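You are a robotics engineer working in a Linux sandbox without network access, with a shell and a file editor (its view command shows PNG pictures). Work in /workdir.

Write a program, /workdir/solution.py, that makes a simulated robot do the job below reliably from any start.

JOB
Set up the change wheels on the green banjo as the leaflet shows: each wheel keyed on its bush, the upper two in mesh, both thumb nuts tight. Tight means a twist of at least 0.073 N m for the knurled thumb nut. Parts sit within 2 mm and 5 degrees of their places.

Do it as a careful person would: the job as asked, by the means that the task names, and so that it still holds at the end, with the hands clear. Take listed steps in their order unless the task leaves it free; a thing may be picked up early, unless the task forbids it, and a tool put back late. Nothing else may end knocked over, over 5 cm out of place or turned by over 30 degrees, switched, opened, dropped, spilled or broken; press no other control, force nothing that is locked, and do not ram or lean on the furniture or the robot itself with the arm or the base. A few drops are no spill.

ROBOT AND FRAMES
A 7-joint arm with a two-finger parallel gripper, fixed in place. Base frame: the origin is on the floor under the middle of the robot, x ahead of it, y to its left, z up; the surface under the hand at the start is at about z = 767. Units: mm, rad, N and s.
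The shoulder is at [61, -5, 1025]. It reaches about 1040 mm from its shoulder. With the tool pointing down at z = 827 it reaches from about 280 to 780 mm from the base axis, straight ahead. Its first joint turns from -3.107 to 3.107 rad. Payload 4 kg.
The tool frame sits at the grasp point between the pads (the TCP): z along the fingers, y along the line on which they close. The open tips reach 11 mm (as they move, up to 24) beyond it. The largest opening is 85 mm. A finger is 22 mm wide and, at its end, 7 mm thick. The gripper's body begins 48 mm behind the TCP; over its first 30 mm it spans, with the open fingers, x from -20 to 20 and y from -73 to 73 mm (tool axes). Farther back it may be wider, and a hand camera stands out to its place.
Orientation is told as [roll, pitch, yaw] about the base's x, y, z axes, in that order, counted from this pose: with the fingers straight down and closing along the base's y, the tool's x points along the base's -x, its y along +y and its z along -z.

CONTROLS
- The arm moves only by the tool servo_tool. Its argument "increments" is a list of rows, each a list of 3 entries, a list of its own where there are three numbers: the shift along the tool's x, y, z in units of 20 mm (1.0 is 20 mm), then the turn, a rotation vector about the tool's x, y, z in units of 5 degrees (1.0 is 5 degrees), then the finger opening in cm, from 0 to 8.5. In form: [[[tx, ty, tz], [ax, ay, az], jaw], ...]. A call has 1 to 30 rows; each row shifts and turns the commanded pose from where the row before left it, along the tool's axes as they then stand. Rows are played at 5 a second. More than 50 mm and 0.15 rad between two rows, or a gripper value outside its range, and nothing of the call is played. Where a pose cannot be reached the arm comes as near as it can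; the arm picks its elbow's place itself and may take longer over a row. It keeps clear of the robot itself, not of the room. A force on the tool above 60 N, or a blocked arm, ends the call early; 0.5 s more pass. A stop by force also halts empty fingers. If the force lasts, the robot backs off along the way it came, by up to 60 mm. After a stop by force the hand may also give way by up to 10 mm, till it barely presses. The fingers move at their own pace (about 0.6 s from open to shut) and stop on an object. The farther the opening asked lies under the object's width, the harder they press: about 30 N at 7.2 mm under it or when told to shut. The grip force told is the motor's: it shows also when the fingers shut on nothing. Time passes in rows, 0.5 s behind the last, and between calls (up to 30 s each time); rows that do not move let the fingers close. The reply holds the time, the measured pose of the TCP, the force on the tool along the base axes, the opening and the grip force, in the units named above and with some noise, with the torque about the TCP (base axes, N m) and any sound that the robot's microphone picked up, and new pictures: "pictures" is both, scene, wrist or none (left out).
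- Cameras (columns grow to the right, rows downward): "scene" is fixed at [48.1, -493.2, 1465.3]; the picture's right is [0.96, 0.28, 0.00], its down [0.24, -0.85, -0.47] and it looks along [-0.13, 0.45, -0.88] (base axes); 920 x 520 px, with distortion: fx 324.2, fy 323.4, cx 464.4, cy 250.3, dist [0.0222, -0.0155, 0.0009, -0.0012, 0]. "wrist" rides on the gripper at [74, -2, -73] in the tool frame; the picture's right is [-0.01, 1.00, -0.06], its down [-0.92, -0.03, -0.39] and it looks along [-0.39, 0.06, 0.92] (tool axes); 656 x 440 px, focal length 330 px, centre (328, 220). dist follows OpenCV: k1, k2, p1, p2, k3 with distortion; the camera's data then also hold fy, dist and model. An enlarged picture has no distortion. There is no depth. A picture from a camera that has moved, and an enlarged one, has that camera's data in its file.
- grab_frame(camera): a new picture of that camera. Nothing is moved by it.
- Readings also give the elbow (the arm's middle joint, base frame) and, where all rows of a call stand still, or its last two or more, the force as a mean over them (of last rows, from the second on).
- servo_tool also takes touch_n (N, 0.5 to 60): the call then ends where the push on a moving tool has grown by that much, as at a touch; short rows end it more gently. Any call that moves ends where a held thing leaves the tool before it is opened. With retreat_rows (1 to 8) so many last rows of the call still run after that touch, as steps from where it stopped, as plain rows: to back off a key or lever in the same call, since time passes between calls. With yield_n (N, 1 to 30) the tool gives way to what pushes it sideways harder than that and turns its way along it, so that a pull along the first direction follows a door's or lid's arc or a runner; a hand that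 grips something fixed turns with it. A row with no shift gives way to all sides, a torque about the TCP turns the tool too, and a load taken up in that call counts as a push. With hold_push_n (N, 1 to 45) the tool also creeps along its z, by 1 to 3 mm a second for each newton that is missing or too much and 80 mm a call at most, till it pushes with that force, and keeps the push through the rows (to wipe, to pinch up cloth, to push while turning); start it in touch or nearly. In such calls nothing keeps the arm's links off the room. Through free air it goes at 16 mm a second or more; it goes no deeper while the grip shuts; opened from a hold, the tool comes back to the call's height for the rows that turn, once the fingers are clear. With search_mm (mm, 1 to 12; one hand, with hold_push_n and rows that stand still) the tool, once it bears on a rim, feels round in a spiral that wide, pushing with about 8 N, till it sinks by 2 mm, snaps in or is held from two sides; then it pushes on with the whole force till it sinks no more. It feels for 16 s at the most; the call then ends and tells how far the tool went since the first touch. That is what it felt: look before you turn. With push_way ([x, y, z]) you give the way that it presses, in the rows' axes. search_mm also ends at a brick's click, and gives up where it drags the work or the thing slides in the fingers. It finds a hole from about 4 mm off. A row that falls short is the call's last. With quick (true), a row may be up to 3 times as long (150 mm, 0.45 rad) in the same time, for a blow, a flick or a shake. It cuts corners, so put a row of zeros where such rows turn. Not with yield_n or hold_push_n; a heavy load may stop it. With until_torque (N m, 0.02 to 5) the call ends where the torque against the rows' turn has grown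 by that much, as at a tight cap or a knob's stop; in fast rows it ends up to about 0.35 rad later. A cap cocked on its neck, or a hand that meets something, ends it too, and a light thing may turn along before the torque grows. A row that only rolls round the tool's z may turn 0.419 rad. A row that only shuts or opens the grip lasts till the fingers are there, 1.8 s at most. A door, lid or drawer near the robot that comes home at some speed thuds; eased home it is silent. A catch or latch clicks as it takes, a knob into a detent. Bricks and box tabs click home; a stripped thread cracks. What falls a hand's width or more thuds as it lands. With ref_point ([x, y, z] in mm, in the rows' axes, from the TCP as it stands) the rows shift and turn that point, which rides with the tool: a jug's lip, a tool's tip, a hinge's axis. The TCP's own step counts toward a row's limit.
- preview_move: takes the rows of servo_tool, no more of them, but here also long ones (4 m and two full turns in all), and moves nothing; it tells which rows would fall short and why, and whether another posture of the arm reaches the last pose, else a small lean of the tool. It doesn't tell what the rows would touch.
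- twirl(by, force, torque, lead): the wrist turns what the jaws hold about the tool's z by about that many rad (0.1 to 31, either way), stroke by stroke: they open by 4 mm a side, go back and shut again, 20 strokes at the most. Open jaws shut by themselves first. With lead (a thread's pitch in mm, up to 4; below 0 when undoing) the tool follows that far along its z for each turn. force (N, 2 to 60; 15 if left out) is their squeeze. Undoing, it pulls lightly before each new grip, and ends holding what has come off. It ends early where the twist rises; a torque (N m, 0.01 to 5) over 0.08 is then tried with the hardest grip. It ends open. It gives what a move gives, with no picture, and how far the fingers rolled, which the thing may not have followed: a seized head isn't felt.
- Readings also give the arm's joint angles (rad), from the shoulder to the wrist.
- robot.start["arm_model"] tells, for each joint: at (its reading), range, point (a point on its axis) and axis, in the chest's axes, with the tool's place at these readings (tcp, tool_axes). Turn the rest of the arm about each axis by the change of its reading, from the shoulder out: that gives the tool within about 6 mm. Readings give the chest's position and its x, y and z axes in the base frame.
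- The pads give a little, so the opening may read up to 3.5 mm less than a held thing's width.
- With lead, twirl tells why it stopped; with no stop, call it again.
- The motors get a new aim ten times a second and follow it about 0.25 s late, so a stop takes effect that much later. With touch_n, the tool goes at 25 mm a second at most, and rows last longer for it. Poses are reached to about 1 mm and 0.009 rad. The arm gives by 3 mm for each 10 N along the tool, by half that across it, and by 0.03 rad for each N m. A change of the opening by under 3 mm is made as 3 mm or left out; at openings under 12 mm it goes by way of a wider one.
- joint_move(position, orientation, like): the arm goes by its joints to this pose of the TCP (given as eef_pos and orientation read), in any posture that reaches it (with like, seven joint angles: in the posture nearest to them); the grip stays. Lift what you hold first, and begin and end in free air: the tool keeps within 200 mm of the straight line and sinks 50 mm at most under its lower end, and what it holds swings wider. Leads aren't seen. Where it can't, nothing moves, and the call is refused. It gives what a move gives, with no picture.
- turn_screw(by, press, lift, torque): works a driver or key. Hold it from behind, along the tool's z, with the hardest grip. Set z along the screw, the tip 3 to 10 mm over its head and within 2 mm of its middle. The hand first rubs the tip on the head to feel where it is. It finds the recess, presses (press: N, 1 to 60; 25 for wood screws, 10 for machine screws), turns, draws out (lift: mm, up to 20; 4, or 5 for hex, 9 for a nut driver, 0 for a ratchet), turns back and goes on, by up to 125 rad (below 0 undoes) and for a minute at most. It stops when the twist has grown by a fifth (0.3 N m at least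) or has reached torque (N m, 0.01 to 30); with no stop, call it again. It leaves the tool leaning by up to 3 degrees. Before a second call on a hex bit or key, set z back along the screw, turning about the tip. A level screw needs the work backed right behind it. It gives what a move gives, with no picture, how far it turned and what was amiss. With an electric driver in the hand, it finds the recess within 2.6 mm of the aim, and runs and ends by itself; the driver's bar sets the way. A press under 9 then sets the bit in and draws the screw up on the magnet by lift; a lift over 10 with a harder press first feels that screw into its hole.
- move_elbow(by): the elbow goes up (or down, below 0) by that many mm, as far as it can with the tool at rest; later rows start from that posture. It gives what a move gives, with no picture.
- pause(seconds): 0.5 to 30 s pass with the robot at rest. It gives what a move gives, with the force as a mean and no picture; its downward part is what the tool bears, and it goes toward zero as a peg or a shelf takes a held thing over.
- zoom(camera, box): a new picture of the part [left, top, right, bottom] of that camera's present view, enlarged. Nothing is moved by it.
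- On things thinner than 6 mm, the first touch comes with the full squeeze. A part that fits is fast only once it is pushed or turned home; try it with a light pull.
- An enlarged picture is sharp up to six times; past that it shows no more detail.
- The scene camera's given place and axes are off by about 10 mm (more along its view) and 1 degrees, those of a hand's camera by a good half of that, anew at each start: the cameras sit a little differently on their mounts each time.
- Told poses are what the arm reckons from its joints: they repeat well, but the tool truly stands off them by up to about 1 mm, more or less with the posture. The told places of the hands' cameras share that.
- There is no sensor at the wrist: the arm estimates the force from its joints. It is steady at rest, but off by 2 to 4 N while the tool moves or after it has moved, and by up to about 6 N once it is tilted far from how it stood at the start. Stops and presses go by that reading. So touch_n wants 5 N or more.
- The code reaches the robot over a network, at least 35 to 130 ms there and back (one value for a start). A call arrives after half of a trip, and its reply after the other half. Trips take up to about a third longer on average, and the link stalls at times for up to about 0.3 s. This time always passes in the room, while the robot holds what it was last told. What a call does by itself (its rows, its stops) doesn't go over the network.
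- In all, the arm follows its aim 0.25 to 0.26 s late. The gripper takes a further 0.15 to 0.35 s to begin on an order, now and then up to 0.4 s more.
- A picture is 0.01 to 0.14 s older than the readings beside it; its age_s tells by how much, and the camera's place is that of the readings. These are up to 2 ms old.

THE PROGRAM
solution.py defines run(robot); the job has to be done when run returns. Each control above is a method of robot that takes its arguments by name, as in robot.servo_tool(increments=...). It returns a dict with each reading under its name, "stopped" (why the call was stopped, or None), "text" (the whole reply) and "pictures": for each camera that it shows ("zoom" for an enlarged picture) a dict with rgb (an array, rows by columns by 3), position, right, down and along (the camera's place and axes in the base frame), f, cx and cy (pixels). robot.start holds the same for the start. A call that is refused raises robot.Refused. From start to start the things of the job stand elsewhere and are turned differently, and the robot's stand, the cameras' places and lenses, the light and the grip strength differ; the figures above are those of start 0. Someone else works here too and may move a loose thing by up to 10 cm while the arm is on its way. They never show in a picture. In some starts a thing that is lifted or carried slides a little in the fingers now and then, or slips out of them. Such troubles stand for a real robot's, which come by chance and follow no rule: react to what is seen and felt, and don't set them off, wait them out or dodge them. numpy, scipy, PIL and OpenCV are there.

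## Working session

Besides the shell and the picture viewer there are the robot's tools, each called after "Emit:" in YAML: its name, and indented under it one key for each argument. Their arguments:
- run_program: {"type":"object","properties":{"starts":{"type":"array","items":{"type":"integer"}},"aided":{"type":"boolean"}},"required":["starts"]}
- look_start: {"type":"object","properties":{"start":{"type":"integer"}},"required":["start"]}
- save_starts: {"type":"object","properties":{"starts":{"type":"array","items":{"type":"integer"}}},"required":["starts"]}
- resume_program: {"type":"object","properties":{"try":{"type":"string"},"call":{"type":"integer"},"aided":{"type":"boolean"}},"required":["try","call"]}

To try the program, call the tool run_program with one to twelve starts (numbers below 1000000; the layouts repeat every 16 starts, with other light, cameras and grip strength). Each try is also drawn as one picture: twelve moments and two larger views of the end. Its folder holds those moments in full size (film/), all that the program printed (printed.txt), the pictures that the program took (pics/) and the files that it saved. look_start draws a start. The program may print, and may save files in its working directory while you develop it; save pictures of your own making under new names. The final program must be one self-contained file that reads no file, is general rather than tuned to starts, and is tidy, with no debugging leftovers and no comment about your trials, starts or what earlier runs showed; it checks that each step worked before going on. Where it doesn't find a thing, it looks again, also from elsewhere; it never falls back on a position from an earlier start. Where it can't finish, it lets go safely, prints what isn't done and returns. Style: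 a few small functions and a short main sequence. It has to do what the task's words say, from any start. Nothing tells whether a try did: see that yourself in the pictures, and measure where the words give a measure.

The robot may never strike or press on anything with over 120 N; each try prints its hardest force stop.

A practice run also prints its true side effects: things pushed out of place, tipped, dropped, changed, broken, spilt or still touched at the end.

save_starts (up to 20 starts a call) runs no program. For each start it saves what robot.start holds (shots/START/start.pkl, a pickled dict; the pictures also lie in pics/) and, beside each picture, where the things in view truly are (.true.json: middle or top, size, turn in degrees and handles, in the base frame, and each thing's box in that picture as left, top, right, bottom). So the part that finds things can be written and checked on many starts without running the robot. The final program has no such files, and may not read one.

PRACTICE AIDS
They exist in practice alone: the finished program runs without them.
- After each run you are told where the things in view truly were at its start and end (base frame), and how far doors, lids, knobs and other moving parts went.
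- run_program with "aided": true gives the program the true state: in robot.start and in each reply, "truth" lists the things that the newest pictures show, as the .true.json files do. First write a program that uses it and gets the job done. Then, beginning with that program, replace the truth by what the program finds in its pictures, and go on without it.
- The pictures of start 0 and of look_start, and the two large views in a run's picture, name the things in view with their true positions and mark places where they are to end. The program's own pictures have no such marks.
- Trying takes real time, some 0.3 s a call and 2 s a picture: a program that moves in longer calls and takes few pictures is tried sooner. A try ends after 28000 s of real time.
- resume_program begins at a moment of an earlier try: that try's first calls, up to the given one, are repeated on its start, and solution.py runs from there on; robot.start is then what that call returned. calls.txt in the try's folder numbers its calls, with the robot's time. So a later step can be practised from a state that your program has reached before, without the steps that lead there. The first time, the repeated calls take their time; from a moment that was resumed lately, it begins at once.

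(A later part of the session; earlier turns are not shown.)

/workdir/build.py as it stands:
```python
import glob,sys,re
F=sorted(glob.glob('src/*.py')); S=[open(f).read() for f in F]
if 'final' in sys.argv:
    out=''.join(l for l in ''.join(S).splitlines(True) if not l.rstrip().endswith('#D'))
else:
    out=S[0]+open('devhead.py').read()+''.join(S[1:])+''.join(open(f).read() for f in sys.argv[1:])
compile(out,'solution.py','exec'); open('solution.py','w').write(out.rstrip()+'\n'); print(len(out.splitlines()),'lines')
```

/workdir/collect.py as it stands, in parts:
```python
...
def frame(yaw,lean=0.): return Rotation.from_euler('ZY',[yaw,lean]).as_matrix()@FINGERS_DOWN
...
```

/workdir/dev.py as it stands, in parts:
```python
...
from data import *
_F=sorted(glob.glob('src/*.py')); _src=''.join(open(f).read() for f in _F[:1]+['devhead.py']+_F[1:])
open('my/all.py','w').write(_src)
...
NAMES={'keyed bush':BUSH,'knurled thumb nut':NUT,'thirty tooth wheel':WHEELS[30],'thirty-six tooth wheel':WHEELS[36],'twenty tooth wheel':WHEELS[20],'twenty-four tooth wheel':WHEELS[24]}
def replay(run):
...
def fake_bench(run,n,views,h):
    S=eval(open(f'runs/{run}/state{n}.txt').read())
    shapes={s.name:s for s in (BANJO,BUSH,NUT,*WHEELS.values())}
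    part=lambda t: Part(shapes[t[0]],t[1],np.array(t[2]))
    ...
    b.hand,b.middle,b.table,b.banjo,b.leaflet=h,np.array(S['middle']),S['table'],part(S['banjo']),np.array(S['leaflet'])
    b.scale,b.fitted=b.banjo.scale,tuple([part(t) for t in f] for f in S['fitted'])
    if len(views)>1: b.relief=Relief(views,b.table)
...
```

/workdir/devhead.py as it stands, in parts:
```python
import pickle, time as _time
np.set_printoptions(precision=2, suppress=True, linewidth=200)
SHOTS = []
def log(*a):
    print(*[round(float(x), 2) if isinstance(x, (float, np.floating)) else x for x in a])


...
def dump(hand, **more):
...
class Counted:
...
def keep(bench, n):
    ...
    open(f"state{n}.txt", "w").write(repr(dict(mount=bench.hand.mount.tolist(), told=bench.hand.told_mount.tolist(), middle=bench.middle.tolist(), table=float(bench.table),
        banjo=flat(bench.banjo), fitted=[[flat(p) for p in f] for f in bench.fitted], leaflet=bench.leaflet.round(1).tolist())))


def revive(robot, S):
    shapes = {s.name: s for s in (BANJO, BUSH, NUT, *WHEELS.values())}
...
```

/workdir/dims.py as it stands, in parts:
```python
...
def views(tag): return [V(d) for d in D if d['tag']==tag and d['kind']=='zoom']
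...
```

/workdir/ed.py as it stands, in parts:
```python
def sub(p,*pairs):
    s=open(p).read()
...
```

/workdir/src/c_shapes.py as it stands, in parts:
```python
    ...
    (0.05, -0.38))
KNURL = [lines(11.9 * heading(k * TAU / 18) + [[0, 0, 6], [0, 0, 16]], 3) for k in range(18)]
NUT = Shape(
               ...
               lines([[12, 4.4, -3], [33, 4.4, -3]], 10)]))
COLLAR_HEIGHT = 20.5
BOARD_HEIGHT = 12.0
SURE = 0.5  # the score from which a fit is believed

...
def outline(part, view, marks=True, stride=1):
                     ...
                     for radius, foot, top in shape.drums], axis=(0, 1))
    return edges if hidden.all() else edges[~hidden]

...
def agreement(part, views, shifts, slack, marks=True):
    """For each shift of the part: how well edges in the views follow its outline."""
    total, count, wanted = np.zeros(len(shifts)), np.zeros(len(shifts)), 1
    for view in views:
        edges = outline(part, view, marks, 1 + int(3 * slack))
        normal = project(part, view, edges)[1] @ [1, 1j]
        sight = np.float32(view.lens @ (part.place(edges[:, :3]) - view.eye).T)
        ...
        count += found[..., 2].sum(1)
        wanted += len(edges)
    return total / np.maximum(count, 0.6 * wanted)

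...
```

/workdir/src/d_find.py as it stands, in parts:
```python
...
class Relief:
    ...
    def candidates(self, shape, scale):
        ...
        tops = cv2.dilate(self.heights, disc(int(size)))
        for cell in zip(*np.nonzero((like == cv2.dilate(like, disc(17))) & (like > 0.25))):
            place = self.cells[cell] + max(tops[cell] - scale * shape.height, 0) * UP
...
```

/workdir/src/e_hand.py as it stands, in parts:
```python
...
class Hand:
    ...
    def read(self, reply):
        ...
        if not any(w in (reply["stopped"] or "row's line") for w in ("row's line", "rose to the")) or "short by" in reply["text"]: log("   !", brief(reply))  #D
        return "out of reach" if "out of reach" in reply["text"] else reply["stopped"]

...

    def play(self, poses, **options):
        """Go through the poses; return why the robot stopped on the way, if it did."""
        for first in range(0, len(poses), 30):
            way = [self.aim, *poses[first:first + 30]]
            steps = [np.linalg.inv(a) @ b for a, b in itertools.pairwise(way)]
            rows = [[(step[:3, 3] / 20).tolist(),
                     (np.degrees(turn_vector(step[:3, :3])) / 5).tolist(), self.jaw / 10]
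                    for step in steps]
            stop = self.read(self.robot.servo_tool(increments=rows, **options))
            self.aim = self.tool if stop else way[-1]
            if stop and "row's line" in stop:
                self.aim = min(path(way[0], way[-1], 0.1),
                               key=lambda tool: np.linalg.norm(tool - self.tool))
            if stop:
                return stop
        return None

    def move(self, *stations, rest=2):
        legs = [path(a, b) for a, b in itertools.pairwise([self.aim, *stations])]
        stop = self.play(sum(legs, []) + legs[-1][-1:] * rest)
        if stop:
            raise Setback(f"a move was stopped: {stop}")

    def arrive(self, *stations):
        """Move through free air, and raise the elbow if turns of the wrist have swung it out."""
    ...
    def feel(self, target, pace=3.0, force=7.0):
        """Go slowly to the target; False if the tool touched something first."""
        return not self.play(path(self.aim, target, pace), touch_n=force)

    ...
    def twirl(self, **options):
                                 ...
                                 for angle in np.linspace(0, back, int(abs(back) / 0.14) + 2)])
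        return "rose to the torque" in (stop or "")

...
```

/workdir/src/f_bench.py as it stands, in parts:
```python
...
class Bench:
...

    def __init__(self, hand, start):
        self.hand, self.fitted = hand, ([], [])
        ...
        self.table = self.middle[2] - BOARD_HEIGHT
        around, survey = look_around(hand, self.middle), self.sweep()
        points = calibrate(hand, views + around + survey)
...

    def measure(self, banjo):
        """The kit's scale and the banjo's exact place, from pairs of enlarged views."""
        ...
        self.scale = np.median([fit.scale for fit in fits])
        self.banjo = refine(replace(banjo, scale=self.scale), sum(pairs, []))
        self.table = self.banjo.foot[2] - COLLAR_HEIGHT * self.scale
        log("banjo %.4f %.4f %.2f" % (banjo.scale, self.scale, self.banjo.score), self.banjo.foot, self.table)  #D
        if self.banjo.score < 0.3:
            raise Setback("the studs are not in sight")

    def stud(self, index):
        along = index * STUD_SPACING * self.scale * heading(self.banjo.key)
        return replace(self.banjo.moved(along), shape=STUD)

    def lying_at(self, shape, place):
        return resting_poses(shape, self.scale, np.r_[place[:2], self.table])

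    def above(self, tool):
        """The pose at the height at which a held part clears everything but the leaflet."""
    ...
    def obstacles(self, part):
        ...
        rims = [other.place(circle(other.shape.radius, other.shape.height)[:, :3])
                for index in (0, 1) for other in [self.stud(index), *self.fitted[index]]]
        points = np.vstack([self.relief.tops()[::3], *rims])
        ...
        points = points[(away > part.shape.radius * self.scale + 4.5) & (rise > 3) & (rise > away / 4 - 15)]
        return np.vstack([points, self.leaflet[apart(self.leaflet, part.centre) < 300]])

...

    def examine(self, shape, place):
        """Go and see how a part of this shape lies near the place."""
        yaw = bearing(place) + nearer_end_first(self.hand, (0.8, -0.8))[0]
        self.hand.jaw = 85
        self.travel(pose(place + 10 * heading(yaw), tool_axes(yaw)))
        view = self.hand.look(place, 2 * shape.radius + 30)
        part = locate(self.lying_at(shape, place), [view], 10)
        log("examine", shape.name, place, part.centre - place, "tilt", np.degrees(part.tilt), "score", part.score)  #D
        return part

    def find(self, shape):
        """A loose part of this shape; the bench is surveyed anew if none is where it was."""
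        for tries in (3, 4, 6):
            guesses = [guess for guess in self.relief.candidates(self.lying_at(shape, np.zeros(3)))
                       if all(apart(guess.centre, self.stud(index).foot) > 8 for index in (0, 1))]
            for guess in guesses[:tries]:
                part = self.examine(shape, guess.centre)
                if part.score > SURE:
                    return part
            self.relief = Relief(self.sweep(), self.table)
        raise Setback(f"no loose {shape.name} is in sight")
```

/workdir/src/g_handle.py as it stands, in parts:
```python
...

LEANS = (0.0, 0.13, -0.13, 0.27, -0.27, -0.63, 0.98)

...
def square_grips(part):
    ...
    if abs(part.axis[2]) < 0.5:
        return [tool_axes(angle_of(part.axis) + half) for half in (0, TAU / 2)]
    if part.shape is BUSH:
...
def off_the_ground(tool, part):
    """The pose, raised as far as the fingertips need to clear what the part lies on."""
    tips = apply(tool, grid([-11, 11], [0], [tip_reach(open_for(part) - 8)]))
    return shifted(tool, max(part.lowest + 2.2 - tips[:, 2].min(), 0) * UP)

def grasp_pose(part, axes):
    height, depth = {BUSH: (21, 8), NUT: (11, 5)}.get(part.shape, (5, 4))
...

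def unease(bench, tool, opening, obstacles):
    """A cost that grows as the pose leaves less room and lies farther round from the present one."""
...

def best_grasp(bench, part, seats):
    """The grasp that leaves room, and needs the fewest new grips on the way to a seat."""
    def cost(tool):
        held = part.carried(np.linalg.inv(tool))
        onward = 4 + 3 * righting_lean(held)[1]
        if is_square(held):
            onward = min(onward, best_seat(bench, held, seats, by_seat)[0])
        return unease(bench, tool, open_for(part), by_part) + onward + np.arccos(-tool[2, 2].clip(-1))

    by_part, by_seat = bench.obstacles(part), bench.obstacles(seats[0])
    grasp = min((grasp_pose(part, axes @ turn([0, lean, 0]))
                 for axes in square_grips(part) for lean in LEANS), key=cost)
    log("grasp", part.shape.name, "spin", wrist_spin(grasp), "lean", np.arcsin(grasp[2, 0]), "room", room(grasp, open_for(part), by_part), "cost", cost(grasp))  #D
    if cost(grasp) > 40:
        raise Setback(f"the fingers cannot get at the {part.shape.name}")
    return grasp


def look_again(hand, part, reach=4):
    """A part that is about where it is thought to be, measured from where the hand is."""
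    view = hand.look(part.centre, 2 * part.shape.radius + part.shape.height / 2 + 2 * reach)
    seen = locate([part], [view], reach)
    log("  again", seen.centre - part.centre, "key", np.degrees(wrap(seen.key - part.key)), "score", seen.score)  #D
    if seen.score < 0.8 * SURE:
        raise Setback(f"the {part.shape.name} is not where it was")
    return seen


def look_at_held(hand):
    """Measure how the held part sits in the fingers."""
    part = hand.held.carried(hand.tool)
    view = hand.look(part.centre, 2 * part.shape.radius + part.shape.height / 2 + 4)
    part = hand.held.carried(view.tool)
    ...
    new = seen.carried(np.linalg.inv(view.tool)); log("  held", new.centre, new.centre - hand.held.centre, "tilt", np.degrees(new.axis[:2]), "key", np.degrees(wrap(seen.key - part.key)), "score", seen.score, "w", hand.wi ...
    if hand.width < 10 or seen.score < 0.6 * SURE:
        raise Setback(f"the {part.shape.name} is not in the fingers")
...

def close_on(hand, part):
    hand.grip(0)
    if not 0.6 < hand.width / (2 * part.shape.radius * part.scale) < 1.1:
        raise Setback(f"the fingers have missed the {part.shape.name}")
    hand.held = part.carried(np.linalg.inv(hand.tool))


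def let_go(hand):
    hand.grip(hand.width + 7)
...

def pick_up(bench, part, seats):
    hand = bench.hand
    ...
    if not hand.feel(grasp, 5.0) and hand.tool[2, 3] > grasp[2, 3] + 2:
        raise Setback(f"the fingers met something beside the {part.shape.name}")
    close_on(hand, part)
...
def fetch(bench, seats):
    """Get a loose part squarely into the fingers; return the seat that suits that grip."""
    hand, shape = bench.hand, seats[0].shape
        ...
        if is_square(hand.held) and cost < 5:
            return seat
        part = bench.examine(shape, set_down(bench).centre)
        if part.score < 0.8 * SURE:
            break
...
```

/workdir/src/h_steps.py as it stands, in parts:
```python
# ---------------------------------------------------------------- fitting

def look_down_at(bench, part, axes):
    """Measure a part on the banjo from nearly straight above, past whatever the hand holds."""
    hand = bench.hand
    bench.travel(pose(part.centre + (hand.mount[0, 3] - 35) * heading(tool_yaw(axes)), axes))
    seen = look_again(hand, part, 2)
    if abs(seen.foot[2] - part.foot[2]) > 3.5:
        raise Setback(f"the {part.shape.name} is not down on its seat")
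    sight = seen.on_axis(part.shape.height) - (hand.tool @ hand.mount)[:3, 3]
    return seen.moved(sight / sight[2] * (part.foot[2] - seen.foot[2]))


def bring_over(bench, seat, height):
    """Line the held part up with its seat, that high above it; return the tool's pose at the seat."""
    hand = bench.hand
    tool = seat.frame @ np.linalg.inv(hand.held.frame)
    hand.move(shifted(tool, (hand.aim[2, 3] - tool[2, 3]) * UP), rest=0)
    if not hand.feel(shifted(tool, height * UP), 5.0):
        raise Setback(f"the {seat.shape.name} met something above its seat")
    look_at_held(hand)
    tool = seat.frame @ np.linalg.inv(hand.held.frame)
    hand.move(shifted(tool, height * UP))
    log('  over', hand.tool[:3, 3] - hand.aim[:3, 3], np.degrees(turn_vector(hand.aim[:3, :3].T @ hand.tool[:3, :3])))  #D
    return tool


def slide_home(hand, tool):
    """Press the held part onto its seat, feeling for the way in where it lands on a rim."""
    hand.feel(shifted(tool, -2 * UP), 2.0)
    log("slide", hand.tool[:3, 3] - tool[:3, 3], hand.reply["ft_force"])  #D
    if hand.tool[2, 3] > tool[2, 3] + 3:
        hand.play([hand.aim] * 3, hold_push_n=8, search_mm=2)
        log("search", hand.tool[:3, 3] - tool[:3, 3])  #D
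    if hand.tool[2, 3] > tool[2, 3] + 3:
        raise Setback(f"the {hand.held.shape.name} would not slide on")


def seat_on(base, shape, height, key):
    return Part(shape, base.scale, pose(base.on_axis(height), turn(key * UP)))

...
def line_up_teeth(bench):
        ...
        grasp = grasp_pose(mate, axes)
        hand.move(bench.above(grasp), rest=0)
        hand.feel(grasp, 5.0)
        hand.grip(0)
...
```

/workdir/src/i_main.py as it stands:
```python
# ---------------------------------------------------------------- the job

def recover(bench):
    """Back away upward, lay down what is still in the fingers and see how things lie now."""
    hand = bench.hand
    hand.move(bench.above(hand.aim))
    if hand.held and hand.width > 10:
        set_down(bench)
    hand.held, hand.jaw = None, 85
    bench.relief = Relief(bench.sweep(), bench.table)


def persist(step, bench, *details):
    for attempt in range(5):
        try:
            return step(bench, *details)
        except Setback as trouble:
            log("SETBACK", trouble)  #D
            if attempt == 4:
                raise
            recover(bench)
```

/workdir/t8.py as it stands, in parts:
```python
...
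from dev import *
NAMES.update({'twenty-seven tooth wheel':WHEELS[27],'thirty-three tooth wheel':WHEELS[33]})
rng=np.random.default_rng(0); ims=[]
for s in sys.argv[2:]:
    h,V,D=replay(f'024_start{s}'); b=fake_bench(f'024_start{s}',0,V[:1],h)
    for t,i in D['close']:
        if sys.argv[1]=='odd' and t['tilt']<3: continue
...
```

```bash
cd /workdir && cat > e1.py <<'EOF'
from ed import sub
sub('src/d_find.py',("(like > 0.25)","(like > 0.12)"))
sub('src/c_shapes.py',
("    return edges if hidden.all() else edges[~hidden]","    return edges[:1] if hidden.all() else edges[~hidden]"),
("        edges = outline(part, view, marks, 1 + int(3 * slack))\n","        edges = outline(part, view, marks, stride)\n"),
("np.zeros(len(shifts)), 1\n","np.zeros(len(shifts)), 1\n    stride = 1 + int(3 * slack)\n"),
("        wanted += len(edges)\n","        wanted += max(len(edges), 0.5 * len(part.shape.edges) / stride)\n"),
("KNURL = [","""BUSH_TOP = replace(BUSH, edges=BUSH.edges[BUSH.edges[:, 2] > 13],
                   marks=BUSH.marks[BUSH.marks[:, 2] > 13])
KNURL = ["""),
("COLLAR_HEIGHT = 20.5\n","COLLAR_HEIGHT = 20.5\nTHREAD_PITCH = 1.25\n"))
sub('src/e_hand.py',
(("    def play(self","    def arrive"),'''    def play(self, poses, **options):
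        """Go through the poses; False if a touch has ended the move before the last one."""
        for first in range(0, len(poses), 30):
            way = [self.aim, *poses[first:first + 30]]
            steps = [np.linalg.inv(a) @ b for a, b in itertools.pairwise(way)]
            rows = [[(step[:3, 3] / 20).tolist(),
                     (np.degrees(turn_vector(step[:3, :3])) / 5).tolist(), self.jaw / 10]
                    for step in steps]
            stop = self.read(self.robot.servo_tool(increments=rows, **options))
            self.aim = self.tool if stop else way[-1]
            if "row's line" in stop:
                self.aim = min(path(way[0], way[-1], 0.1),
                               key=lambda tool: np.linalg.norm(tool - self.tool))
                return False
            if stop:
                raise Setback(stop)
        return True

    def move(self, *stations, rest=2):
        legs = [path(a, b) for a, b in itertools.pairwise([self.aim, *stations])]
        self.play(sum(legs, []) + legs[-1][-1:] * rest)

'''),
('''in reply["text"] else reply["stopped"]''','''in reply["text"] else reply["stopped"] or ""'''),
("return not self.play(path(self.aim, target, pace), touch_n=force)",'''return self.play(path(self.aim, target, pace), touch_n=force)

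    def seek(self):
        """Press lightly and feel round for the way in."""
        with suppress(Setback):
            self.play([self.aim] * 3, hold_push_n=8, search_mm=2)
        self.aim = self.tool'''),
('in (stop or "")','in stop'))
sub('src/f_bench.py',
(("    def __init__(self, hand, start)","        around, survey"),'''    def __init__(self, hand):
        self.hand, self.start, self.stacks, self.suspects = hand, hand.tool[:3, 3], [], []
        self.table, self.bumps = self.start[2] - 200, np.zeros((0, 3))

    def explore(self):
        """Find the banjo, set the camera's data right and map the bench."""
        hand = self.hand
        hand.unwind(polar(bearing(hand.tool[:3, 3]), 420, self.start[2]))
        self.middle, views = face_banjo(hand, hand.aim[:3, 3])
        self.table = self.middle[2] - BOARD_HEIGHT
'''),
("    def measure(self, banjo):",'''    def survey(self):
        self.relief = Relief(self.sweep(), self.table)

    def measure(self, banjo):'''),
(("        self.banjo = refine(replace","    def above"),'''        banjo = refine(replace(banjo, scale=self.scale), sum(pairs, []))
        self.banjo = banjo; log("banjo %.4f %.2f" % (self.scale, banjo.score), banjo.foot)  #D
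        if banjo.score < 0.3:
            raise Setback("the studs are not in sight")
        self.table = banjo.foot[2] - COLLAR_HEIGHT * self.scale
        self.stacks = [[replace(banjo.moved(along * self.scale * heading(banjo.key)), shape=STUD)]
                       for along in (0, STUD_SPACING)]

    @property
    def fitted(self):
        return sum(self.stacks, [])

'''),
("for index in (0, 1) for other in [self.stud(index), *self.fitted[index]]]","for other in self.fitted]"),
("        return np.vstack([points, self.leaflet[","        return np.vstack([points, self.bumps, self.leaflet["),
(("    def examine(self",None),'''    def examine(self, shape, place):
        """Go and see how a part of this shape lies near the place."""
        yaw = bearing(place) + np.copysign(0.8, bearing(place) - bearing(self.middle))
        self.hand.jaw, views = 85, []
        for side in (-50, 50):
            self.travel(pose(place + turn(yaw * UP) @ [-15, side, 0], tool_axes(yaw)))
            views.append(self.hand.look(place, 2 * shape.radius + 30))
        part = recognise(shape, self.scale, place, views)
        log("examine", shape.name, place, part.centre - place, "tilt", np.degrees(part.tilt), "score", part.score)  #D
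        return part

    def is_loose(self, part):
        """False for a part that is fitted already, printed on the leaflet or off the work area."""
        taken = [other.centre for other in self.fitted if other.shape.name == part.shape.name]
        taken = np.vstack([self.leaflet, *taken])
        return apart(part.centre, self.middle) < 500 and (apart(taken, part.centre) > 12).all()

    def find(self, shape):
        """A loose part of this shape; the bench is surveyed anew if none is where it was."""
        for tries in (5, 8, 25):
            guesses = filter(self.is_loose, self.relief.candidates(shape, self.scale))
            guesses, seen = sorted(guesses, key=lambda guess: -guess.score), []
            for place in self.suspects + [guess.centre for guess in guesses[:tries]]:
                part = self.examine(shape, place)
                if self.is_loose(part) and part.score > LIKELY:
                    seen.append(part)
                    if part.score > SURE:
                        break
            if seen:
                return best_of(seen)
            self.survey()
        raise Setback(f"no loose {shape.name} is in sight")


'''))
sub('src/c_shapes.py',("SURE = 0.5  # the score from which a fit is believed","FAINT, LIKELY, SURE = 0.35, 0.47, 0.58  # scores from which a fit is believed"))
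sub('src/g_handle.py',
("LEANS = (0.0, 0.13, -0.13, 0.27, -0.27, -0.63, 0.98)","LEANS = (0.0, 0.27, -0.27, -0.63, 0.98)"),
("tool_axes(angle_of(part.axis) + half) for half in (0, TAU / 2)]","tool_axes(angle_of(part.axis) + k * TAU / 4) for k in range(4)]"),
("grid([-11, 11], [0], [tip_reach(open_for(part) - 8)]))","grid([-11, 11], [-15, 15], [tip_reach(open_for(part) - 8)]))"),
(("def grasp_pose","def unease"),'''def grasp_pose(part, axes, aside=0.0):
    height, depth = {BUSH: (21, 8), NUT: (11, 5)}.get(part.shape, (5, 4))
    x, _, z = (part.on_axis(height) - part.centre) @ axes
    place = part.centre + axes @ [x + aside, 0, z + depth - tip_reach(open_for(part) - 8)]
    return off_the_ground(pose(place, axes), part)


def grasps(bench, part):
    """Ways to take the part, each with a cost for how far it departs from a full, square grip."""
    inward = heading(bearing(part.centre) - TAU / 4)
    for axes, lean in itertools.product(square_grips(part), LEANS):
        axes = axes @ turn([0, lean, 0])
        too_far = stretch(bench.above(grasp_pose(part, axes))) + 12 - LONGEST
        axes = turn(np.clip(too_far / 315, 0, 0.35 * (abs(lean) < 0.3)) * inward) @ axes
        skew = part.shape.radius * wrap(np.arcsin(0.999 * axes[:, 1] @ part.axis), TAU / 4)
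        for aside, rise in itertools.product((0, -4, 4), (0, 3.5)):
            cost = skew ** 2 + np.hypot(*axes[:2, 2]) + 0.2 * abs(aside) + 0.5 * rise
            yield cost, shifted(grasp_pose(part, axes, aside), rise * UP)


'''),
(("def best_grasp","def look_at_held"),'''def best_grasp(bench, part, seats):
    """The grasp that leaves room, and needs the fewest new grips on the way to a seat."""
    by_part, by_seat = bench.obstacles(part), bench.obstacles(seats[0])
    least, best = 40.0, None
    for cost, tool in sorted(grasps(bench, part), key=lambda grasp: grasp[0]):
        held = part.carried(np.linalg.inv(tool))
        if cost < least:
            cost += unease(bench, tool, open_for(part), by_part)
        if cost < least:
            direct = best_seat(bench, held, seats, by_seat)[0] if is_square(held) else np.inf
            cost += min(direct, 4 + 3 * righting_lean(held)[1] + 8 * held.axis[1] ** 2)
        if cost < least:
            least, best = cost, tool
    if best is None:
        raise Setback(f"the fingers cannot get at the {part.shape.name}")
    log("grasp", part.shape.name, "spin", wrist_spin(best), "lean", best[2, :2], "at", part.carried(np.linalg.inv(best)).centre, "room", room(best, open_for(part), by_part), "cost", least)  #D
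    return best


def look_again(hand, part, reach=4, depths=(0,)):
    """A part that is about where it is thought to be, measured from where the hand is."""
    view = hand.look(part.centre, 2 * part.shape.radius + part.shape.height / 2 + 2 * reach)
    sight = part.centre - view.eye
    guesses = [part.moved(-depth * sight / sight[2]) for depth in depths]
    seen = with_key(polish(guesses, [view], square(reach, 0.8), np.sin(part.tilt) > 0.03), [view])
    log("  again", part.shape.name[:4], seen.centre - part.centre, "key", np.degrees(wrap(seen.key - part.key)), "score", seen.score)  #D
    if seen.score < FAINT:
        raise Setback(f"the {part.shape.name} is not where it was")
    return seen


'''),
("seen.score < 0.6 * SURE","seen.score < FAINT"),
("    hand.held = part.carried(np.linalg.inv(hand.tool))\n","""    held = part.carried(np.linalg.inv(hand.tool))
    skew = wrap(np.arcsin(0.999 * held.axis[1]), TAU / 4)
    hand.held = held.moved(rotation=skew * unit(np.cross([0, 1, 0], held.axis)))
"""),
("""        raise Setback(f"the fingers met something""","""        tips = grid([-8, 0, 8], np.multiply([-1, 1], hand.width / 2 + 4), tip_reach(hand.width))
        bench.bumps = np.vstack([bench.bumps, apply(hand.tool, tips)])
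        raise Setback(f"the fingers met something"""),
("if part.score < 0.8 * SURE:","if part.score < FAINT:"))
open('src/h_steps.py','w').write('''# ---------------------------------------------------------------- fitting

def look_down_at(bench, part, axes, depths=(0,)):
    """Measure a part on the banjo from nearly straight above, past whatever the hand holds."""
    hand = bench.hand
    bench.travel(pose(part.centre + (hand.mount[0, 3] - 30) * heading(tool_yaw(axes)), axes))
    seen = look_again(hand, part, 7, depths)
    depth = part.foot[2] - seen.foot[2]
    error = depth - np.clip(depth, min(depths), max(depths))
    if abs(error) > 4:
        raise Setback(f"the {part.shape.name} is not on its seat")
    sight = seen.on_axis(part.shape.height) - (hand.tool @ hand.mount)[:3, 3]
    return seen.moved(error * sight / sight[2])


def check_on(bench, stack, level, axes, depths=(0,)):
    """Measure one part of a stack anew, and put the others on its axis."""
    seen = stack[level] = look_down_at(bench, stack[level], axes, depths)
    stack[:] = [part.moved((seen.foot - part.foot) * [1, 1, 0]) for part in stack]
    return seen


def seat_on(stack, shape, height, key=0.0):
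    return Part(shape, stack[0].scale, pose(stack[0].on_axis(height), turn(key * UP)))


def tool_at(seat, held):
    return seat.frame @ np.linalg.inv(held.frame)


def bring_over(hand, seat, height):
    """Line the held part up with its seat, that high above it."""
    tool = tool_at(seat, hand.held)
    hand.move(shifted(tool, (hand.aim[2, 3] - tool[2, 3]) * UP), rest=0)
    if not hand.feel(shifted(tool, height * UP), 5.0):
        raise Setback(f"the {seat.shape.name} met something above its seat")
    look_at_held(hand)
    hand.move(shifted(tool_at(seat, hand.held), height * UP))
    log('  over', hand.tool[:3, 3] - hand.aim[:3, 3], np.degrees(turn_vector(hand.aim[:3, :3].T @ hand.tool[:3, :3])))  #D


def slide_home(hand, seat):
    """Press the held part onto its seat, feeling for the way in where it lands on a rim."""
    tool = tool_at(seat, hand.held)
    hand.feel(shifted(tool, -2 * UP), 2.0)
    log("slide", hand.tool[:3, 3] - tool[:3, 3], hand.reply["ft_force"])  #D
    if hand.tool[2, 3] > tool[2, 3] + 2:
        hand.seek()
        log("search", hand.tool[:3, 3] - tool[:3, 3])  #D
    if hand.tool[2, 3] > tool[2, 3] + 2:
        raise Setback(f"the {seat.shape.name} would not slide on")


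def put_on(bench, stack, seat, guide):
    """Slide the held part down the stud or bush that guides it, let go and see that it sits."""
    hand, stroke = bench.hand, stack[0].on_axis(guide.height)[2] - seat.foot[2]
    bench.suspects = [seat.centre, seat.centre + stroke * UP]
    bring_over(hand, seat, stroke + 3)
    slide_home(hand, seat)
    let_go(hand)
    stack.append(look_down_at(bench, seat, tool_axes(tool_yaw(hand.aim))))
    bench.suspects = []


def handiest_axes(bench, part):
    """Tool axes for taking hold of a part that is on the banjo; the fingers open for it."""
    bench.hand.jaw, obstacles = open_for(part), bench.obstacles(part)
    return min(square_grips(part),
               key=lambda axes: unease(bench, grasp_pose(part, axes), open_for(part), obstacles))


def fit_bush(bench, index):
    stack = bench.stacks[index]
    key, axes = fetch(bench, turned_copies(seat_on(stack, BUSH, 0), 12))
    check_on(bench, stack, 0, axes)
    put_on(bench, stack, seat_on(stack, BUSH, 0, key), STUD)
    stack[1] = replace(stack[1], shape=BUSH_TOP)


def meshing_key(mate, bush):
    """The angle nearest to the bush's key at which the 36 tooth wheel meshes with its mate."""
    line = angle_of(bush.foot - mate.foot)
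    key = line + TAU / 2 + (TAU / 2 - (mate.key - line) * mate.shape.teeth) / 36
    return bush.key + wrap(key - bush.key, TAU / 36)


def line_up_teeth(bench):
    """Turn the upper wheel on stud A till a wheel keyed on stud B will drop into mesh with it."""
    hand, (a, b) = bench.hand, bench.stacks
    for _ in range(5):
        axes = handiest_axes(bench, a[-1])
        bush, mate = check_on(bench, b, 1, axes), check_on(bench, a, -1, axes)
        miss = meshing_key(mate, bush) - bush.key
        log("mesh miss", np.degrees(miss))  #D
        if abs(miss) < 0.015:
            return
        reach_down(bench, grasp_pose(mate, axes))
        close_on(hand, mate)
        hand.held = None
        hand.move(grasp_pose(mate, turn(1.5 * miss * UP) @ axes))
        let_go(hand)
    raise Setback("the teeth could not be lined up")


def fit_wheel(bench, index, teeth):
    stack, meshes = bench.stacks[index], teeth == 36
    shape, height = WHEELS[teeth], 2.5 + 10 * (len(stack) - 2)
    if meshes:
        line_up_teeth(bench)
    axes = fetch(bench, [seat_on(stack, shape, height, stack[1].key)])[1]
    bush = check_on(bench, stack, 1, axes)
    key = meshing_key(check_on(bench, bench.stacks[0], -1, axes), bush) if meshes else bush.key
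    put_on(bench, stack, seat_on(stack, shape, height, key), BUSH)


def fit_nut(bench, index):
    stack, height = bench.stacks[index], STUD.height - 3
    key, axes = fetch(bench, turned_copies(seat_on(stack, NUT, height), 12))
    check_on(bench, stack, -1, axes)
    put_on(bench, stack, seat_on(stack, NUT, height, key), STUD)


def tighten(bench, index):
    """Run the nut down till it is snug, then give it more than the twist that is asked for."""
    hand, stack, stops = bench.hand, bench.stacks[index], 0
    axes = tool_axes(bearing(stack[0].foot) + TAU / 2)
    for _ in range(12):
        hand.jaw = open_for(stack[-1])
        nut = check_on(bench, stack, -1, axes, (-2, 0, 2, 4, 6))
        left = nut.foot[2] - stack[0].on_axis(BUSH.height)[2]
        log("nut left", left)  #D
        if stops >= 2 and left < 3.5:
            return
        reach_down(bench, shifted(grasp_pose(nut, axes), 2 * UP))
        by, torque = (0.3, 1.4 * TIGHT) if stops else (20, 0.06)
        stopped = hand.twirl(by=by, force=20, torque=torque, lead=THREAD_PITCH * bench.scale)
        stops = stops + 1 if stopped else 0
    raise Setback("the thumb nut would not go tight")


''')
sub('src/c_shapes.py',("THREAD_PITCH = 1.25\n","THREAD_PITCH = 1.25\nTIGHT = 0.073  # N m\n"))
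sub('src/g_handle.py',
(("    hand.move(bench.above(grasp), rest=0)\n    if not hand.feel(grasp","    close_on(hand, part)\n    bench.relief"),"    reach_down(bench, grasp)\n"),
("def pick_up(",'''def reach_down(bench, grasp):
    """Lower the open fingers to the grasp; where they meet something, note the place."""
    hand = bench.hand
    hand.move(bench.above(grasp), rest=0)
    if not hand.feel(grasp, 5.0) and hand.tool[2, 3] > grasp[2, 3] + 2:
        tips = grid([-8, 0, 8], np.multiply([-1, 1], hand.width / 2 + 4), tip_reach(hand.width))
        bench.bumps = np.vstack([bench.bumps, apply(hand.tool, tips)])
        raise Setback("the fingers met something on their way down")


def pick_up('''),
("return the seat that suits that grip","return the key and tool axes that suit it"),
("            return seat\n","            return seat.key, seat.frame[:3, :3] @ hand.held.frame[:3, :3].T\n"))
open('src/i_main.py','w').write('''# ---------------------------------------------------------------- the job

A, B = 0, 1
STEPS = (("finding the banjo", Bench.explore),
         ("bush on stud A", fit_bush, A),
         ("bush on stud B", fit_bush, B),
         ("30 tooth wheel on stud A", fit_wheel, A, 30),
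         ("20 tooth wheel on stud B", fit_wheel, B, 20),
         ("24 tooth wheel on stud A", fit_wheel, A, 24),
         ("36 tooth wheel on stud B, in mesh", fit_wheel, B, 36),
         ("thumb nut on stud A", fit_nut, A),
         ("thumb nut A tight", tighten, A),
         ("thumb nut on stud B", fit_nut, B),
         ("thumb nut B tight", tighten, B))


def stand_back(bench):
    """Lay down what is still in the fingers and take the open hand up, clear of the work."""
    hand = bench.hand
    with suppress(Setback):
        if hand.held and hand.width > 10:
            set_down(bench)
    if hand.jaw == 0:
        let_go(hand)
    hand.move(shifted(bench.above(hand.aim), 20 * UP), rest=0)
    hand.jaw, high = 85, polar(bearing(hand.aim[:3, 3]), 430, bench.table + 220)
    hand.move(pose(high, tool_axes(tool_yaw(hand.aim))))


def recover(bench):
    """Get back into the plain posture and see how things lie now."""
    with suppress(Setback):
        stand_back(bench)
    bench.hand.unwind(polar(bearing(bench.hand.aim[:3, 3]), 430, bench.table + 220))
    if bench.stacks:
        bench.survey()


def carry_out(bench, name, step, *details):
    """Do one step, starting it afresh after a setback; False if it will not work."""
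    log("=====", name, bench.hand.reply["t"], _time.process_time(), "call", bench.hand.robot.n); bench.stacks and keep(bench, bench.hand.robot.n)  #D
    for attempt in range(7):
        try:
            if attempt:
                recover(bench)
            step(bench, *details)
            return True
        except (Setback, bench.hand.robot.Refused) as trouble:
            print(f"Setback at {name}: {trouble}")
    return False


def run(robot):
    robot = Counted(robot)  #D
    bench, left = Bench(Hand(robot)), list(STEPS)
    HANDS.append(bench.hand)  #D
    while left and carry_out(bench, *left[0]):
        left.pop(0)
    with suppress(Setback, robot.Refused):
        stand_back(bench)
    print("Not done: " + "; ".join(step[0] for step in left) if left else "The wheels are set up.")
''')
sub('devhead.py',
("""    print(*[round(float(x), 2) if isinstance(x, (float, np.floating)) else x for x in a])""",
"""    with open("log.txt", "a") as f:
        _print(*[round(float(x), 2) if isinstance(x, (float, np.floating)) else x for x in a], file=f)


import builtins
_print, HANDS = builtins.print, []


def print(*a):
    a += ("t", HANDS[0].reply["t"], "call", HANDS[0].robot.n) if HANDS else ()
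    log("#####", *a); _print(*a)"""),
("for f in bench.fitted]","for f in bench.stacks]"),
(("def revive",None),""))
sub('dev.py',("b.scale,b.fitted=","b.bumps=np.zeros((0,3)); b.scale,b.stacks="),("(BANJO,BUSH,NUT,*WHEELS","(BANJO,BUSH,STUD,NUT,*WHEELS"),("np.set_printoptions","print=_print\nlog=lambda *a: print(*[round(float(x),2) if isinstance(x,(float,np.floating)) else x for x in a])\nnp.set_printoptions"))
open('x3.py','w').write('''

_run = run


def run(robot):
    try:
        _run(robot)
    finally:
        dump(HANDS[0])
''')
EOF
python e1.py && python build.py x3.py && sed -i "s/^NAMES.update.*//; s/for t,i in D\['close'\]:/for t,i in [c for c in D['close'] if c[0]['name'] in NAMES]:/" t8.py && cat > t9.py <<'EOF'
import sys,time
from dev import *
rng=np.random.default_rng(0)
N=dict(NAMES); N.update({'twenty-seven tooth wheel':wheel_shape(27,()),'thirty-three tooth wheel':wheel_shape(33,())})
near={20:[24],24:[20],27:[24,30],30:[20],33:[30,36],36:[30]}
for s in sys.argv[1:]:
    h,V,D=replay(f'024_start{s}'); b=fake_bench(f'024_start{s}',0,V[:1],h); out=[]
    for t,i in D['close']:
        sh=N[t['name']]; c=np.array(t['centre'])
        out.append('| %s t%d:'%(sh.name[:2],t['tilt']))
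        for o in ([sh]+[WHEELS[k] for k in near[sh.teeth]]+([NUT] if sh.teeth==20 else [BUSH] if sh.teeth==24 else []) if sh.teeth else [sh,WHEELS[24 if sh is BUSH else 20]]):
            p=recognise(o,b.scale,c+rng.uniform(-5,5,3),V[i:i+2])
            out.append('%s=%d'%(o.name[:2],100*p.score))
    print(s,*out,flush=True)
EOF
(python t9.py 2 7 > my/o1 &  python t9.py 13 32 > my/o2; wait); cat my/o1 my/o2
```

```text
1406 lines
2 | bu t100: bu=60 24=17 | bu t99: bu=25 24=26 | 30 t17: 30=64 20=55 | 24 t54: 24=86 20=32 bu=30 | 20 t180: 20=90 24=39 th=20 | 36 t19: 36=81 30=30 | th t0: th=59 20=4 | th t0: th=69 20=39 | 33 t0: 33=76 30=25 36=24 | 27 t0: 27=69 24=32 30=25
7 | bu t0: bu=72 24=33 | bu t0: bu=76 24=34 | 30 t0: 30=89 20=42 | 24 t0: 24=90 20=35 bu=26 | 20 t0: 20=95 24=38 th=22 | 36 t0: 36=80 30=28 | th t0: th=57 20=9 | th t81: th=53 20=40 | 33 t0: 33=82 30=28 36=24 | 27 t0: 27=87 24=39 30=25
13 | bu t100: bu=68 24=68 | bu t0: bu=53 24=22 | 30 t0: 30=74 20=36 | 24 t0: 24=82 20=32 bu=25 | 20 t0: 20=61 24=27 th=20 | 36 t0: 36=76 30=31 | th t0: th=69 20=38 | th t0: th=66 20=32 | 33 t0: 33=80 30=25 36=24 | 27 t0: 27=80 24=31 30=28
32 | bu t100: bu=56 24=45 | bu t0: bu=71 24=33 | 30 t0: 30=88 20=41 | 24 t180: 24=87 20=34 bu=28 | 20 t0: 20=92 24=37 th=20 | 36 t7: 36=83 30=35 | th t180: th=50 20=33 | th t90: th=60 20=26 | 33 t15: 33=72 30=25 36=19 | 27 t0: 27=89 24=40 30=25
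```

```bash
cd /workdir && cat > e1.py <<'EOF'
from ed import sub
sub('src/c_shapes.py',
("    return edges[:1] if hidden.all() else edges[~hidden]","""    edge_on = shape.teeth and unit(eye - shape.height * UP)[2] < 0.2
    return edges[:1] if edge_on or hidden.all() else edges[~hidden]"""))
sub('t9.py',("out.append('%s=%d'%(o.name[:2],100*p.score))","out.append('%s=%d/%d'%(o.name[:2],100*p.score,100*search([replace(p,shape=replace(o,edges=NO_EDGES))],V[i:i+2],.15).score if o.teeth else 0))"))
EOF
python e1.py; python build.py x3.py; (python t9.py 2 7 > my/o1 &  python t9.py 13 32 > my/o2; wait); cat my/o1 my/o2
```

```text
1407 lines
2 | bu t100: bu=60/0 24=26/9 | bu t99: bu=25/0 24=22/8 | 30 t17: 30=64/61 20=40/28 | 24 t54: 24=86/82 20=32/4 bu=30/0 | 20 t180: 20=90/90 24=39/28 th=20/0 | 36 t19: 36=81/80 30=30/20 | th t0: th=59/0 20=14/5 | th t0: th=69/0 20=11/9 | 33 t0: 33=76/78 30=25/14 36=24/21 | 27 t0: 27=69/67 24=32/20 30=25/19
7 | bu t0: bu=72/0 24=17/5 | bu t0: bu=76/0 24=19/8 | 30 t0: 30=89/93 20=42/28 | 24 t0: 24=90/91 20=35/7 bu=26/0 | 20 t0: 20=95/96 24=38/26 th=22/0 | 36 t0: 36=80/77 30=28/14 | th t0: th=57/0 20=21/13 | th t81: th=53/0 20=21/15 | 33 t0: 33=82/89 30=28/18 36=24/24 | 27 t0: 27=87/89 24=39/26 30=25/18
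13 | bu t100: bu=68/0 24=20/6 | bu t0: bu=53/0 24=22/2 | 30 t0: 30=74/74 20=36/20 | 24 t0: 24=82/85 20=32/8 bu=25/0 | 20 t0: 20=61/52 24=27/14 th=20/0 | 36 t0: 36=76/72 30=31/19 | th t0: th=69/0 20=19/4 | th t0: th=66/0 20=17/3 | 33 t0: 33=80/86 30=25/13 36=24/20 | 27 t0: 27=80/85 24=31/16 30=28/25
32 | bu t100: bu=56/0 24=19/8 | bu t0: bu=71/0 24=17/8 | 30 t0: 30=88/94 20=41/26 | 24 t180: 24=87/87 20=34/6 bu=28/0 | 20 t0: 20=92/94 24=37/24 th=20/0 | 36 t7: 36=83/79 30=35/22 | th t180: th=50/0 20=18/3 | th t90: th=60/0 20=17/6 | 33 t15: 33=72/75 30=25/15 36=19/13 | 27 t0: 27=89/92 24=40/26 30=25/13
```

Emit:
run_program:
  starts: [5,6,0,7]

```text
start 5: the program ran to its end; ended at 1561 s after 909 calls; force stops 0; side effects: none; picture: runs/025_start5/film.png
truly, at the start (base frame, mm): gear banjo middle [550.0, -100.0, 801.0], turned -6.0 degrees; keyed bush middle [666.0, -362.0, 797.0], turned -65.0 degrees; keyed bush middle [528.0, -390.0, 797.0], turned -127.0 degrees; thirty tooth wheel middle [653.0, 233.0, 790.0], turned -154.0 degrees; twenty-four tooth wheel middle [653.0, -185.0, 790.0], turned 135.0 degrees; twenty tooth wheel middle [682.0, 43.0, 790.0], turned -130.0 degrees; thirty-six tooth wheel middle [721.0, 178.0, 790.0], turned 159.0 degrees; knurled thumb nut middle [640.0, -415.0, 780.0], turned 64.0 degrees; knurled thumb nut middle [626.0, -382.0, 793.0], turned -82.0 degrees; twenty-seven tooth wheel middle [562.0, 92.0, 790.0], turned -86.0 degrees; change wheel board middle [617.0, 134.0, 781.0], turned -100.0 degrees; bush and nut board middle [580.0, -307.0, 782.0], turned -73.0 degrees
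truly, at the end (base frame, mm): gear banjo middle [547.0, -103.0, 801.0], turned -27.0 degrees; keyed bush middle [577.0, -118.0, 806.0], turned -140.0 degrees; thirty tooth wheel middle [534.0, -96.0, 802.0], turned -80.0 degrees; twenty-four tooth wheel middle [534.0, -96.0, 813.0], turned -75.0 degrees; twenty tooth wheel middle [577.0, -118.0, 802.0], turned -140.0 degrees; thirty-six tooth wheel middle [577.0, -118.0, 813.0], turned -140.0 degrees; knurled thumb nut middle [534.0, -96.0, 828.0], turned 18.0 degrees; knurled thumb nut middle [418.0, -169.0, 780.0], turned 82.0 degrees; bush and nut board middle [580.0, -308.0, 782.0], turned -73.0 degrees; thirty-three tooth wheel middle [649.0, -287.0, 790.0], turned -67.0 degrees; twenty-seven tooth wheel middle [562.0, 92.0, 790.0], turned -86.0 degrees; change wheel board middle [617.0, 134.0, 781.0], turned -100.0 degrees; change wheel train leaflet middle [857.0, -157.0, 906.0], turned -93.0 degrees
Setback at thumb nut A tight: out of reach t 591.0 call 315
Setback at thumb nut A tight: out of reach t 721.9 call 369
Setback at thumb nut A tight: out of reach t 823.6 call 424
Setback at thumb nut on stud B: the 36 tooth wheel is not where it was t 950.5 call 501
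Setback at thumb nut on stud B: the 36 tooth wheel is not where it was t 1048.7 call 567
Setback at thumb nut on stud B: the 36 tooth wheel is not where it was t 1150.0 call 633
Setback at thumb nut on stud B: the 36 tooth wheel is not where it was t 1248.5 call 700
Setback at thumb nut on stud B: the 36 tooth wheel is not where it was t 1343.9 call 767
Setback at thumb nut on stud B: the 36 tooth wheel is not where it was t 1443.8 call 836
Setback at thumb nut on stud B: the 36 tooth wheel is not where it was t 1546.1 call 902
Not done: thumb nut on stud B; thumb nut B tight t 1560.7 call 909

start 6: the program ran to its end; ended at 2105 s after 1143 calls; force stops 0; side effects: none; picture: runs/025_start6/film.png
truly, at the start (base frame, mm): gear banjo middle [397.0, -508.0, 712.0], turned -59.0 degrees; keyed bush middle [206.0, -706.0, 708.0], turned -37.0 degrees; keyed bush middle [114.0, -682.0, 708.0], turned -132.0 degrees; thirty tooth wheel middle [510.0, -354.0, 701.0], turned -53.0 degrees; twenty-four tooth wheel middle [151.0, -617.0, 701.0], turned 79.0 degrees; twenty tooth wheel middle [501.0, -457.0, 701.0], turned -33.0 degrees; thirty-six tooth wheel middle [630.0, -374.0, 701.0], turned 10.0 degrees; knurled thumb nut middle [214.0, -744.0, 704.0], turned -127.0 degrees; knurled thumb nut middle [225.0, -579.0, 704.0], turned 154.0 degrees; bush and nut board middle [216.0, -650.0, 694.0], turned -126.0 degrees; thirty-three tooth wheel middle [269.0, -689.0, 701.0], turned -120.0 degrees
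truly, at the end (base frame, mm): gear banjo middle [398.0, -509.0, 712.0], turned -70.0 degrees; keyed bush middle [408.0, -538.0, 716.0], turned -52.0 degrees; thirty tooth wheel middle [394.0, -497.0, 713.0], turned -111.0 degrees; twenty-four tooth wheel middle [393.0, -497.0, 722.0], turned -106.0 degrees; thirty-six tooth wheel middle [409.0, -538.0, 722.0], turned -52.0 degrees; knurled thumb nut middle [408.0, -538.0, 736.0], turned -67.0 degrees; knurled thumb nut middle [393.0, -497.0, 736.0], turned 175.0 degrees; twenty-seven tooth wheel middle [466.0, -391.0, 701.0], turned -115.0 degrees; change wheel board middle [528.0, -383.0, 694.0], turned -129.0 degrees; bush and nut board middle [216.0, -650.0, 694.0], turned -126.0 degrees; thirty-three tooth wheel middle [269.0, -689.0, 701.0], turned -120.0 degrees
Setback at 20 tooth wheel on stud B: the 20 tooth wheel is not where it was t 367.0 call 227
Setback at 20 tooth wheel on stud B: the 20 tooth wheel is not where it was t 564.2 call 346
Setback at 20 tooth wheel on stud B: the fingers have missed the 20 tooth wheel t 859.8 call 529
Setback at 20 tooth wheel on stud B: the fingers have missed the 20 tooth wheel t 1009.9 call 621
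Setback at thumb nut A tight: out of reach t 1372.8 call 809
Setback at thumb nut A tight: out of reach t 1503.7 call 863
Setback at thumb nut B tight: out of reach t 1773.2 call 971
Setback at thumb nut B tight: out of reach t 1900.2 call 1024
Setback at thumb nut B tight: out of reach t 2002.6 call 1079
The wheels are set up. t 2104.6 call 1143

start 0: the program ran to its end; ended at 1822 s after 1169 calls; force stops 0; side effects: none; picture: runs/025_start0/film.png
truly, at the start (base frame, mm): gear banjo middle [567.0, 85.0, 796.0], turned 26.0 degrees; keyed bush middle [703.0, -272.0, 779.0], turned -142.0 degrees; keyed bush middle [570.0, -135.0, 791.0], turned -37.0 degrees; thirty tooth wheel middle [500.0, 313.0, 784.0], turned 10.0 degrees; twenty-four tooth wheel middle [592.0, -85.0, 784.0], turned -163.0 degrees; twenty tooth wheel middle [705.0, 186.0, 784.0], turned 58.0 degrees; thirty-six tooth wheel middle [704.0, 324.0, 784.0], turned -30.0 degrees; knurled thumb nut middle [611.0, -203.0, 787.0], turned 1.0 degrees; knurled thumb nut middle [619.0, -305.0, 775.0], turned -48.0 degrees; bush and nut board middle [652.0, -156.0, 777.0], turned -76.0 degrees; thirty-three tooth wheel middle [721.0, -139.0, 784.0], turned -70.0 degrees; change wheel train leaflet middle [894.0, 34.0, 914.0], turned -87.0 degrees; twenty-seven tooth wheel middle [554.0, 223.0, 784.0], turned -72.0 degrees
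truly, at the end (base frame, mm): gear banjo middle [566.0, 83.0, 796.0], turned 26.0 degrees; keyed bush middle [595.0, 98.0, 801.0], turned -156.0 degrees; keyed bush middle [553.0, 77.0, 801.0], turned -1.0 degrees; thirty tooth wheel middle [554.0, 77.0, 797.0], turned -1.0 degrees; twenty-four tooth wheel middle [592.0, -85.0, 784.0], turned -163.0 degrees; twenty tooth wheel middle [596.0, 97.0, 797.0], turned -154.0 degrees; thirty-six tooth wheel middle [704.0, 324.0, 784.0], turned -30.0 degrees; knurled thumb nut middle [611.0, -203.0, 787.0], turned 1.0 degrees; knurled thumb nut middle [619.0, -305.0, 775.0], turned -48.0 degrees; twenty-seven tooth wheel middle [554.0, 223.0, 784.0], turned -72.0 degrees; change wheel board middle [597.0, 276.0, 776.0], turned -86.0 degrees; bush and nut board middle [652.0, -156.0, 777.0], turned -76.0 degrees; thirty-three tooth wheel middle [721.0, -139.0, 784.0], turned -70.0 degrees; change wheel train leaflet middle [894.0, 34.0, 914.0], turned -87.0 degrees
Setback at 20 tooth wheel on stud B: the 20 tooth wheel is not where it was t 341.9 call 212
Setback at 20 tooth wheel on stud B: the fingers have missed the 20 tooth wheel t 483.3 call 296
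Setback at 20 tooth wheel on stud B: no loose 20 tooth wheel is in sight t 1102.6 call 691
Setback at 20 tooth wheel on stud B: the fingers have missed the 20 tooth wheel t 1433.6 call 917
Setback at 20 tooth wheel on stud B: the fingers have missed the 20 tooth wheel t 1562.5 call 1000
Setback at 20 tooth wheel on stud B: the fingers have missed the 20 tooth wheel t 1690.1 call 1083
Setback at 20 tooth wheel on stud B: the fingers have missed the 20 tooth wheel t 1816.9 call 1166
Not done: 20 tooth wheel on stud B; 24 tooth wheel on stud A; 36 tooth wheel on stud B, in mesh; thumb nut on stud A; thumb nut A tight; thumb nut on stud B; thumb nut B tight t 1821.6 call 1169

start 7: the program ran to its end; ended at 1389 s after 692 calls; force stops 0; side effects: none; picture: runs/025_start7/film.png
truly, at the start (base frame, mm): gear banjo middle [461.0, -407.0, 818.0], turned 127.0 degrees; keyed bush middle [326.0, -534.0, 814.0], turned -83.0 degrees; keyed bush middle [266.0, -490.0, 814.0], turned -146.0 degrees; thirty tooth wheel middle [645.0, -321.0, 807.0], turned -65.0 degrees; twenty-four tooth wheel middle [373.0, -557.0, 807.0], turned 73.0 degrees; twenty tooth wheel middle [670.0, -411.0, 807.0], turned -69.0 degrees; thirty-six tooth wheel middle [731.0, -236.0, 807.0], turned -123.0 degrees; knurled thumb nut middle [436.0, -586.0, 810.0], turned 83.0 degrees; knurled thumb nut middle [226.0, -709.0, 801.0], turned 138.0 degrees
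truly, at the end (base frame, mm): gear banjo middle [460.0, -408.0, 818.0], turned 127.0 degrees; thirty tooth wheel middle [469.0, -420.0, 819.0], turned -61.0 degrees; twenty-four tooth wheel middle [469.0, -419.0, 830.0], turned -64.0 degrees; thirty-six tooth wheel middle [440.0, -382.0, 830.0], turned -120.0 degrees; knurled thumb nut middle [469.0, -420.0, 845.0], turned 55.0 degrees; knurled thumb nut middle [440.0, -382.0, 845.0], turned -62.0 degrees; twenty-seven tooth wheel middle [577.0, -276.0, 807.0], turned -140.0 degrees; change wheel board middle [644.0, -296.0, 798.0], turned -154.0 degrees; bush and nut board middle [299.0, -603.0, 799.0], turned -132.0 degrees; thirty-three tooth wheel middle [353.0, -650.0, 807.0], turned -126.0 degrees
Setback at thumb nut A tight: out of reach t 581.4 call 317
Setback at thumb nut A tight: out of reach t 712.6 call 371
Setback at thumb nut A tight: out of reach t 812.6 call 426
Setback at thumb nut B tight: out of reach t 1134.8 call 574
Setback at thumb nut B tight: out of reach t 1265.0 call 628
The wheels are set up. t 1388.7 call 692
```

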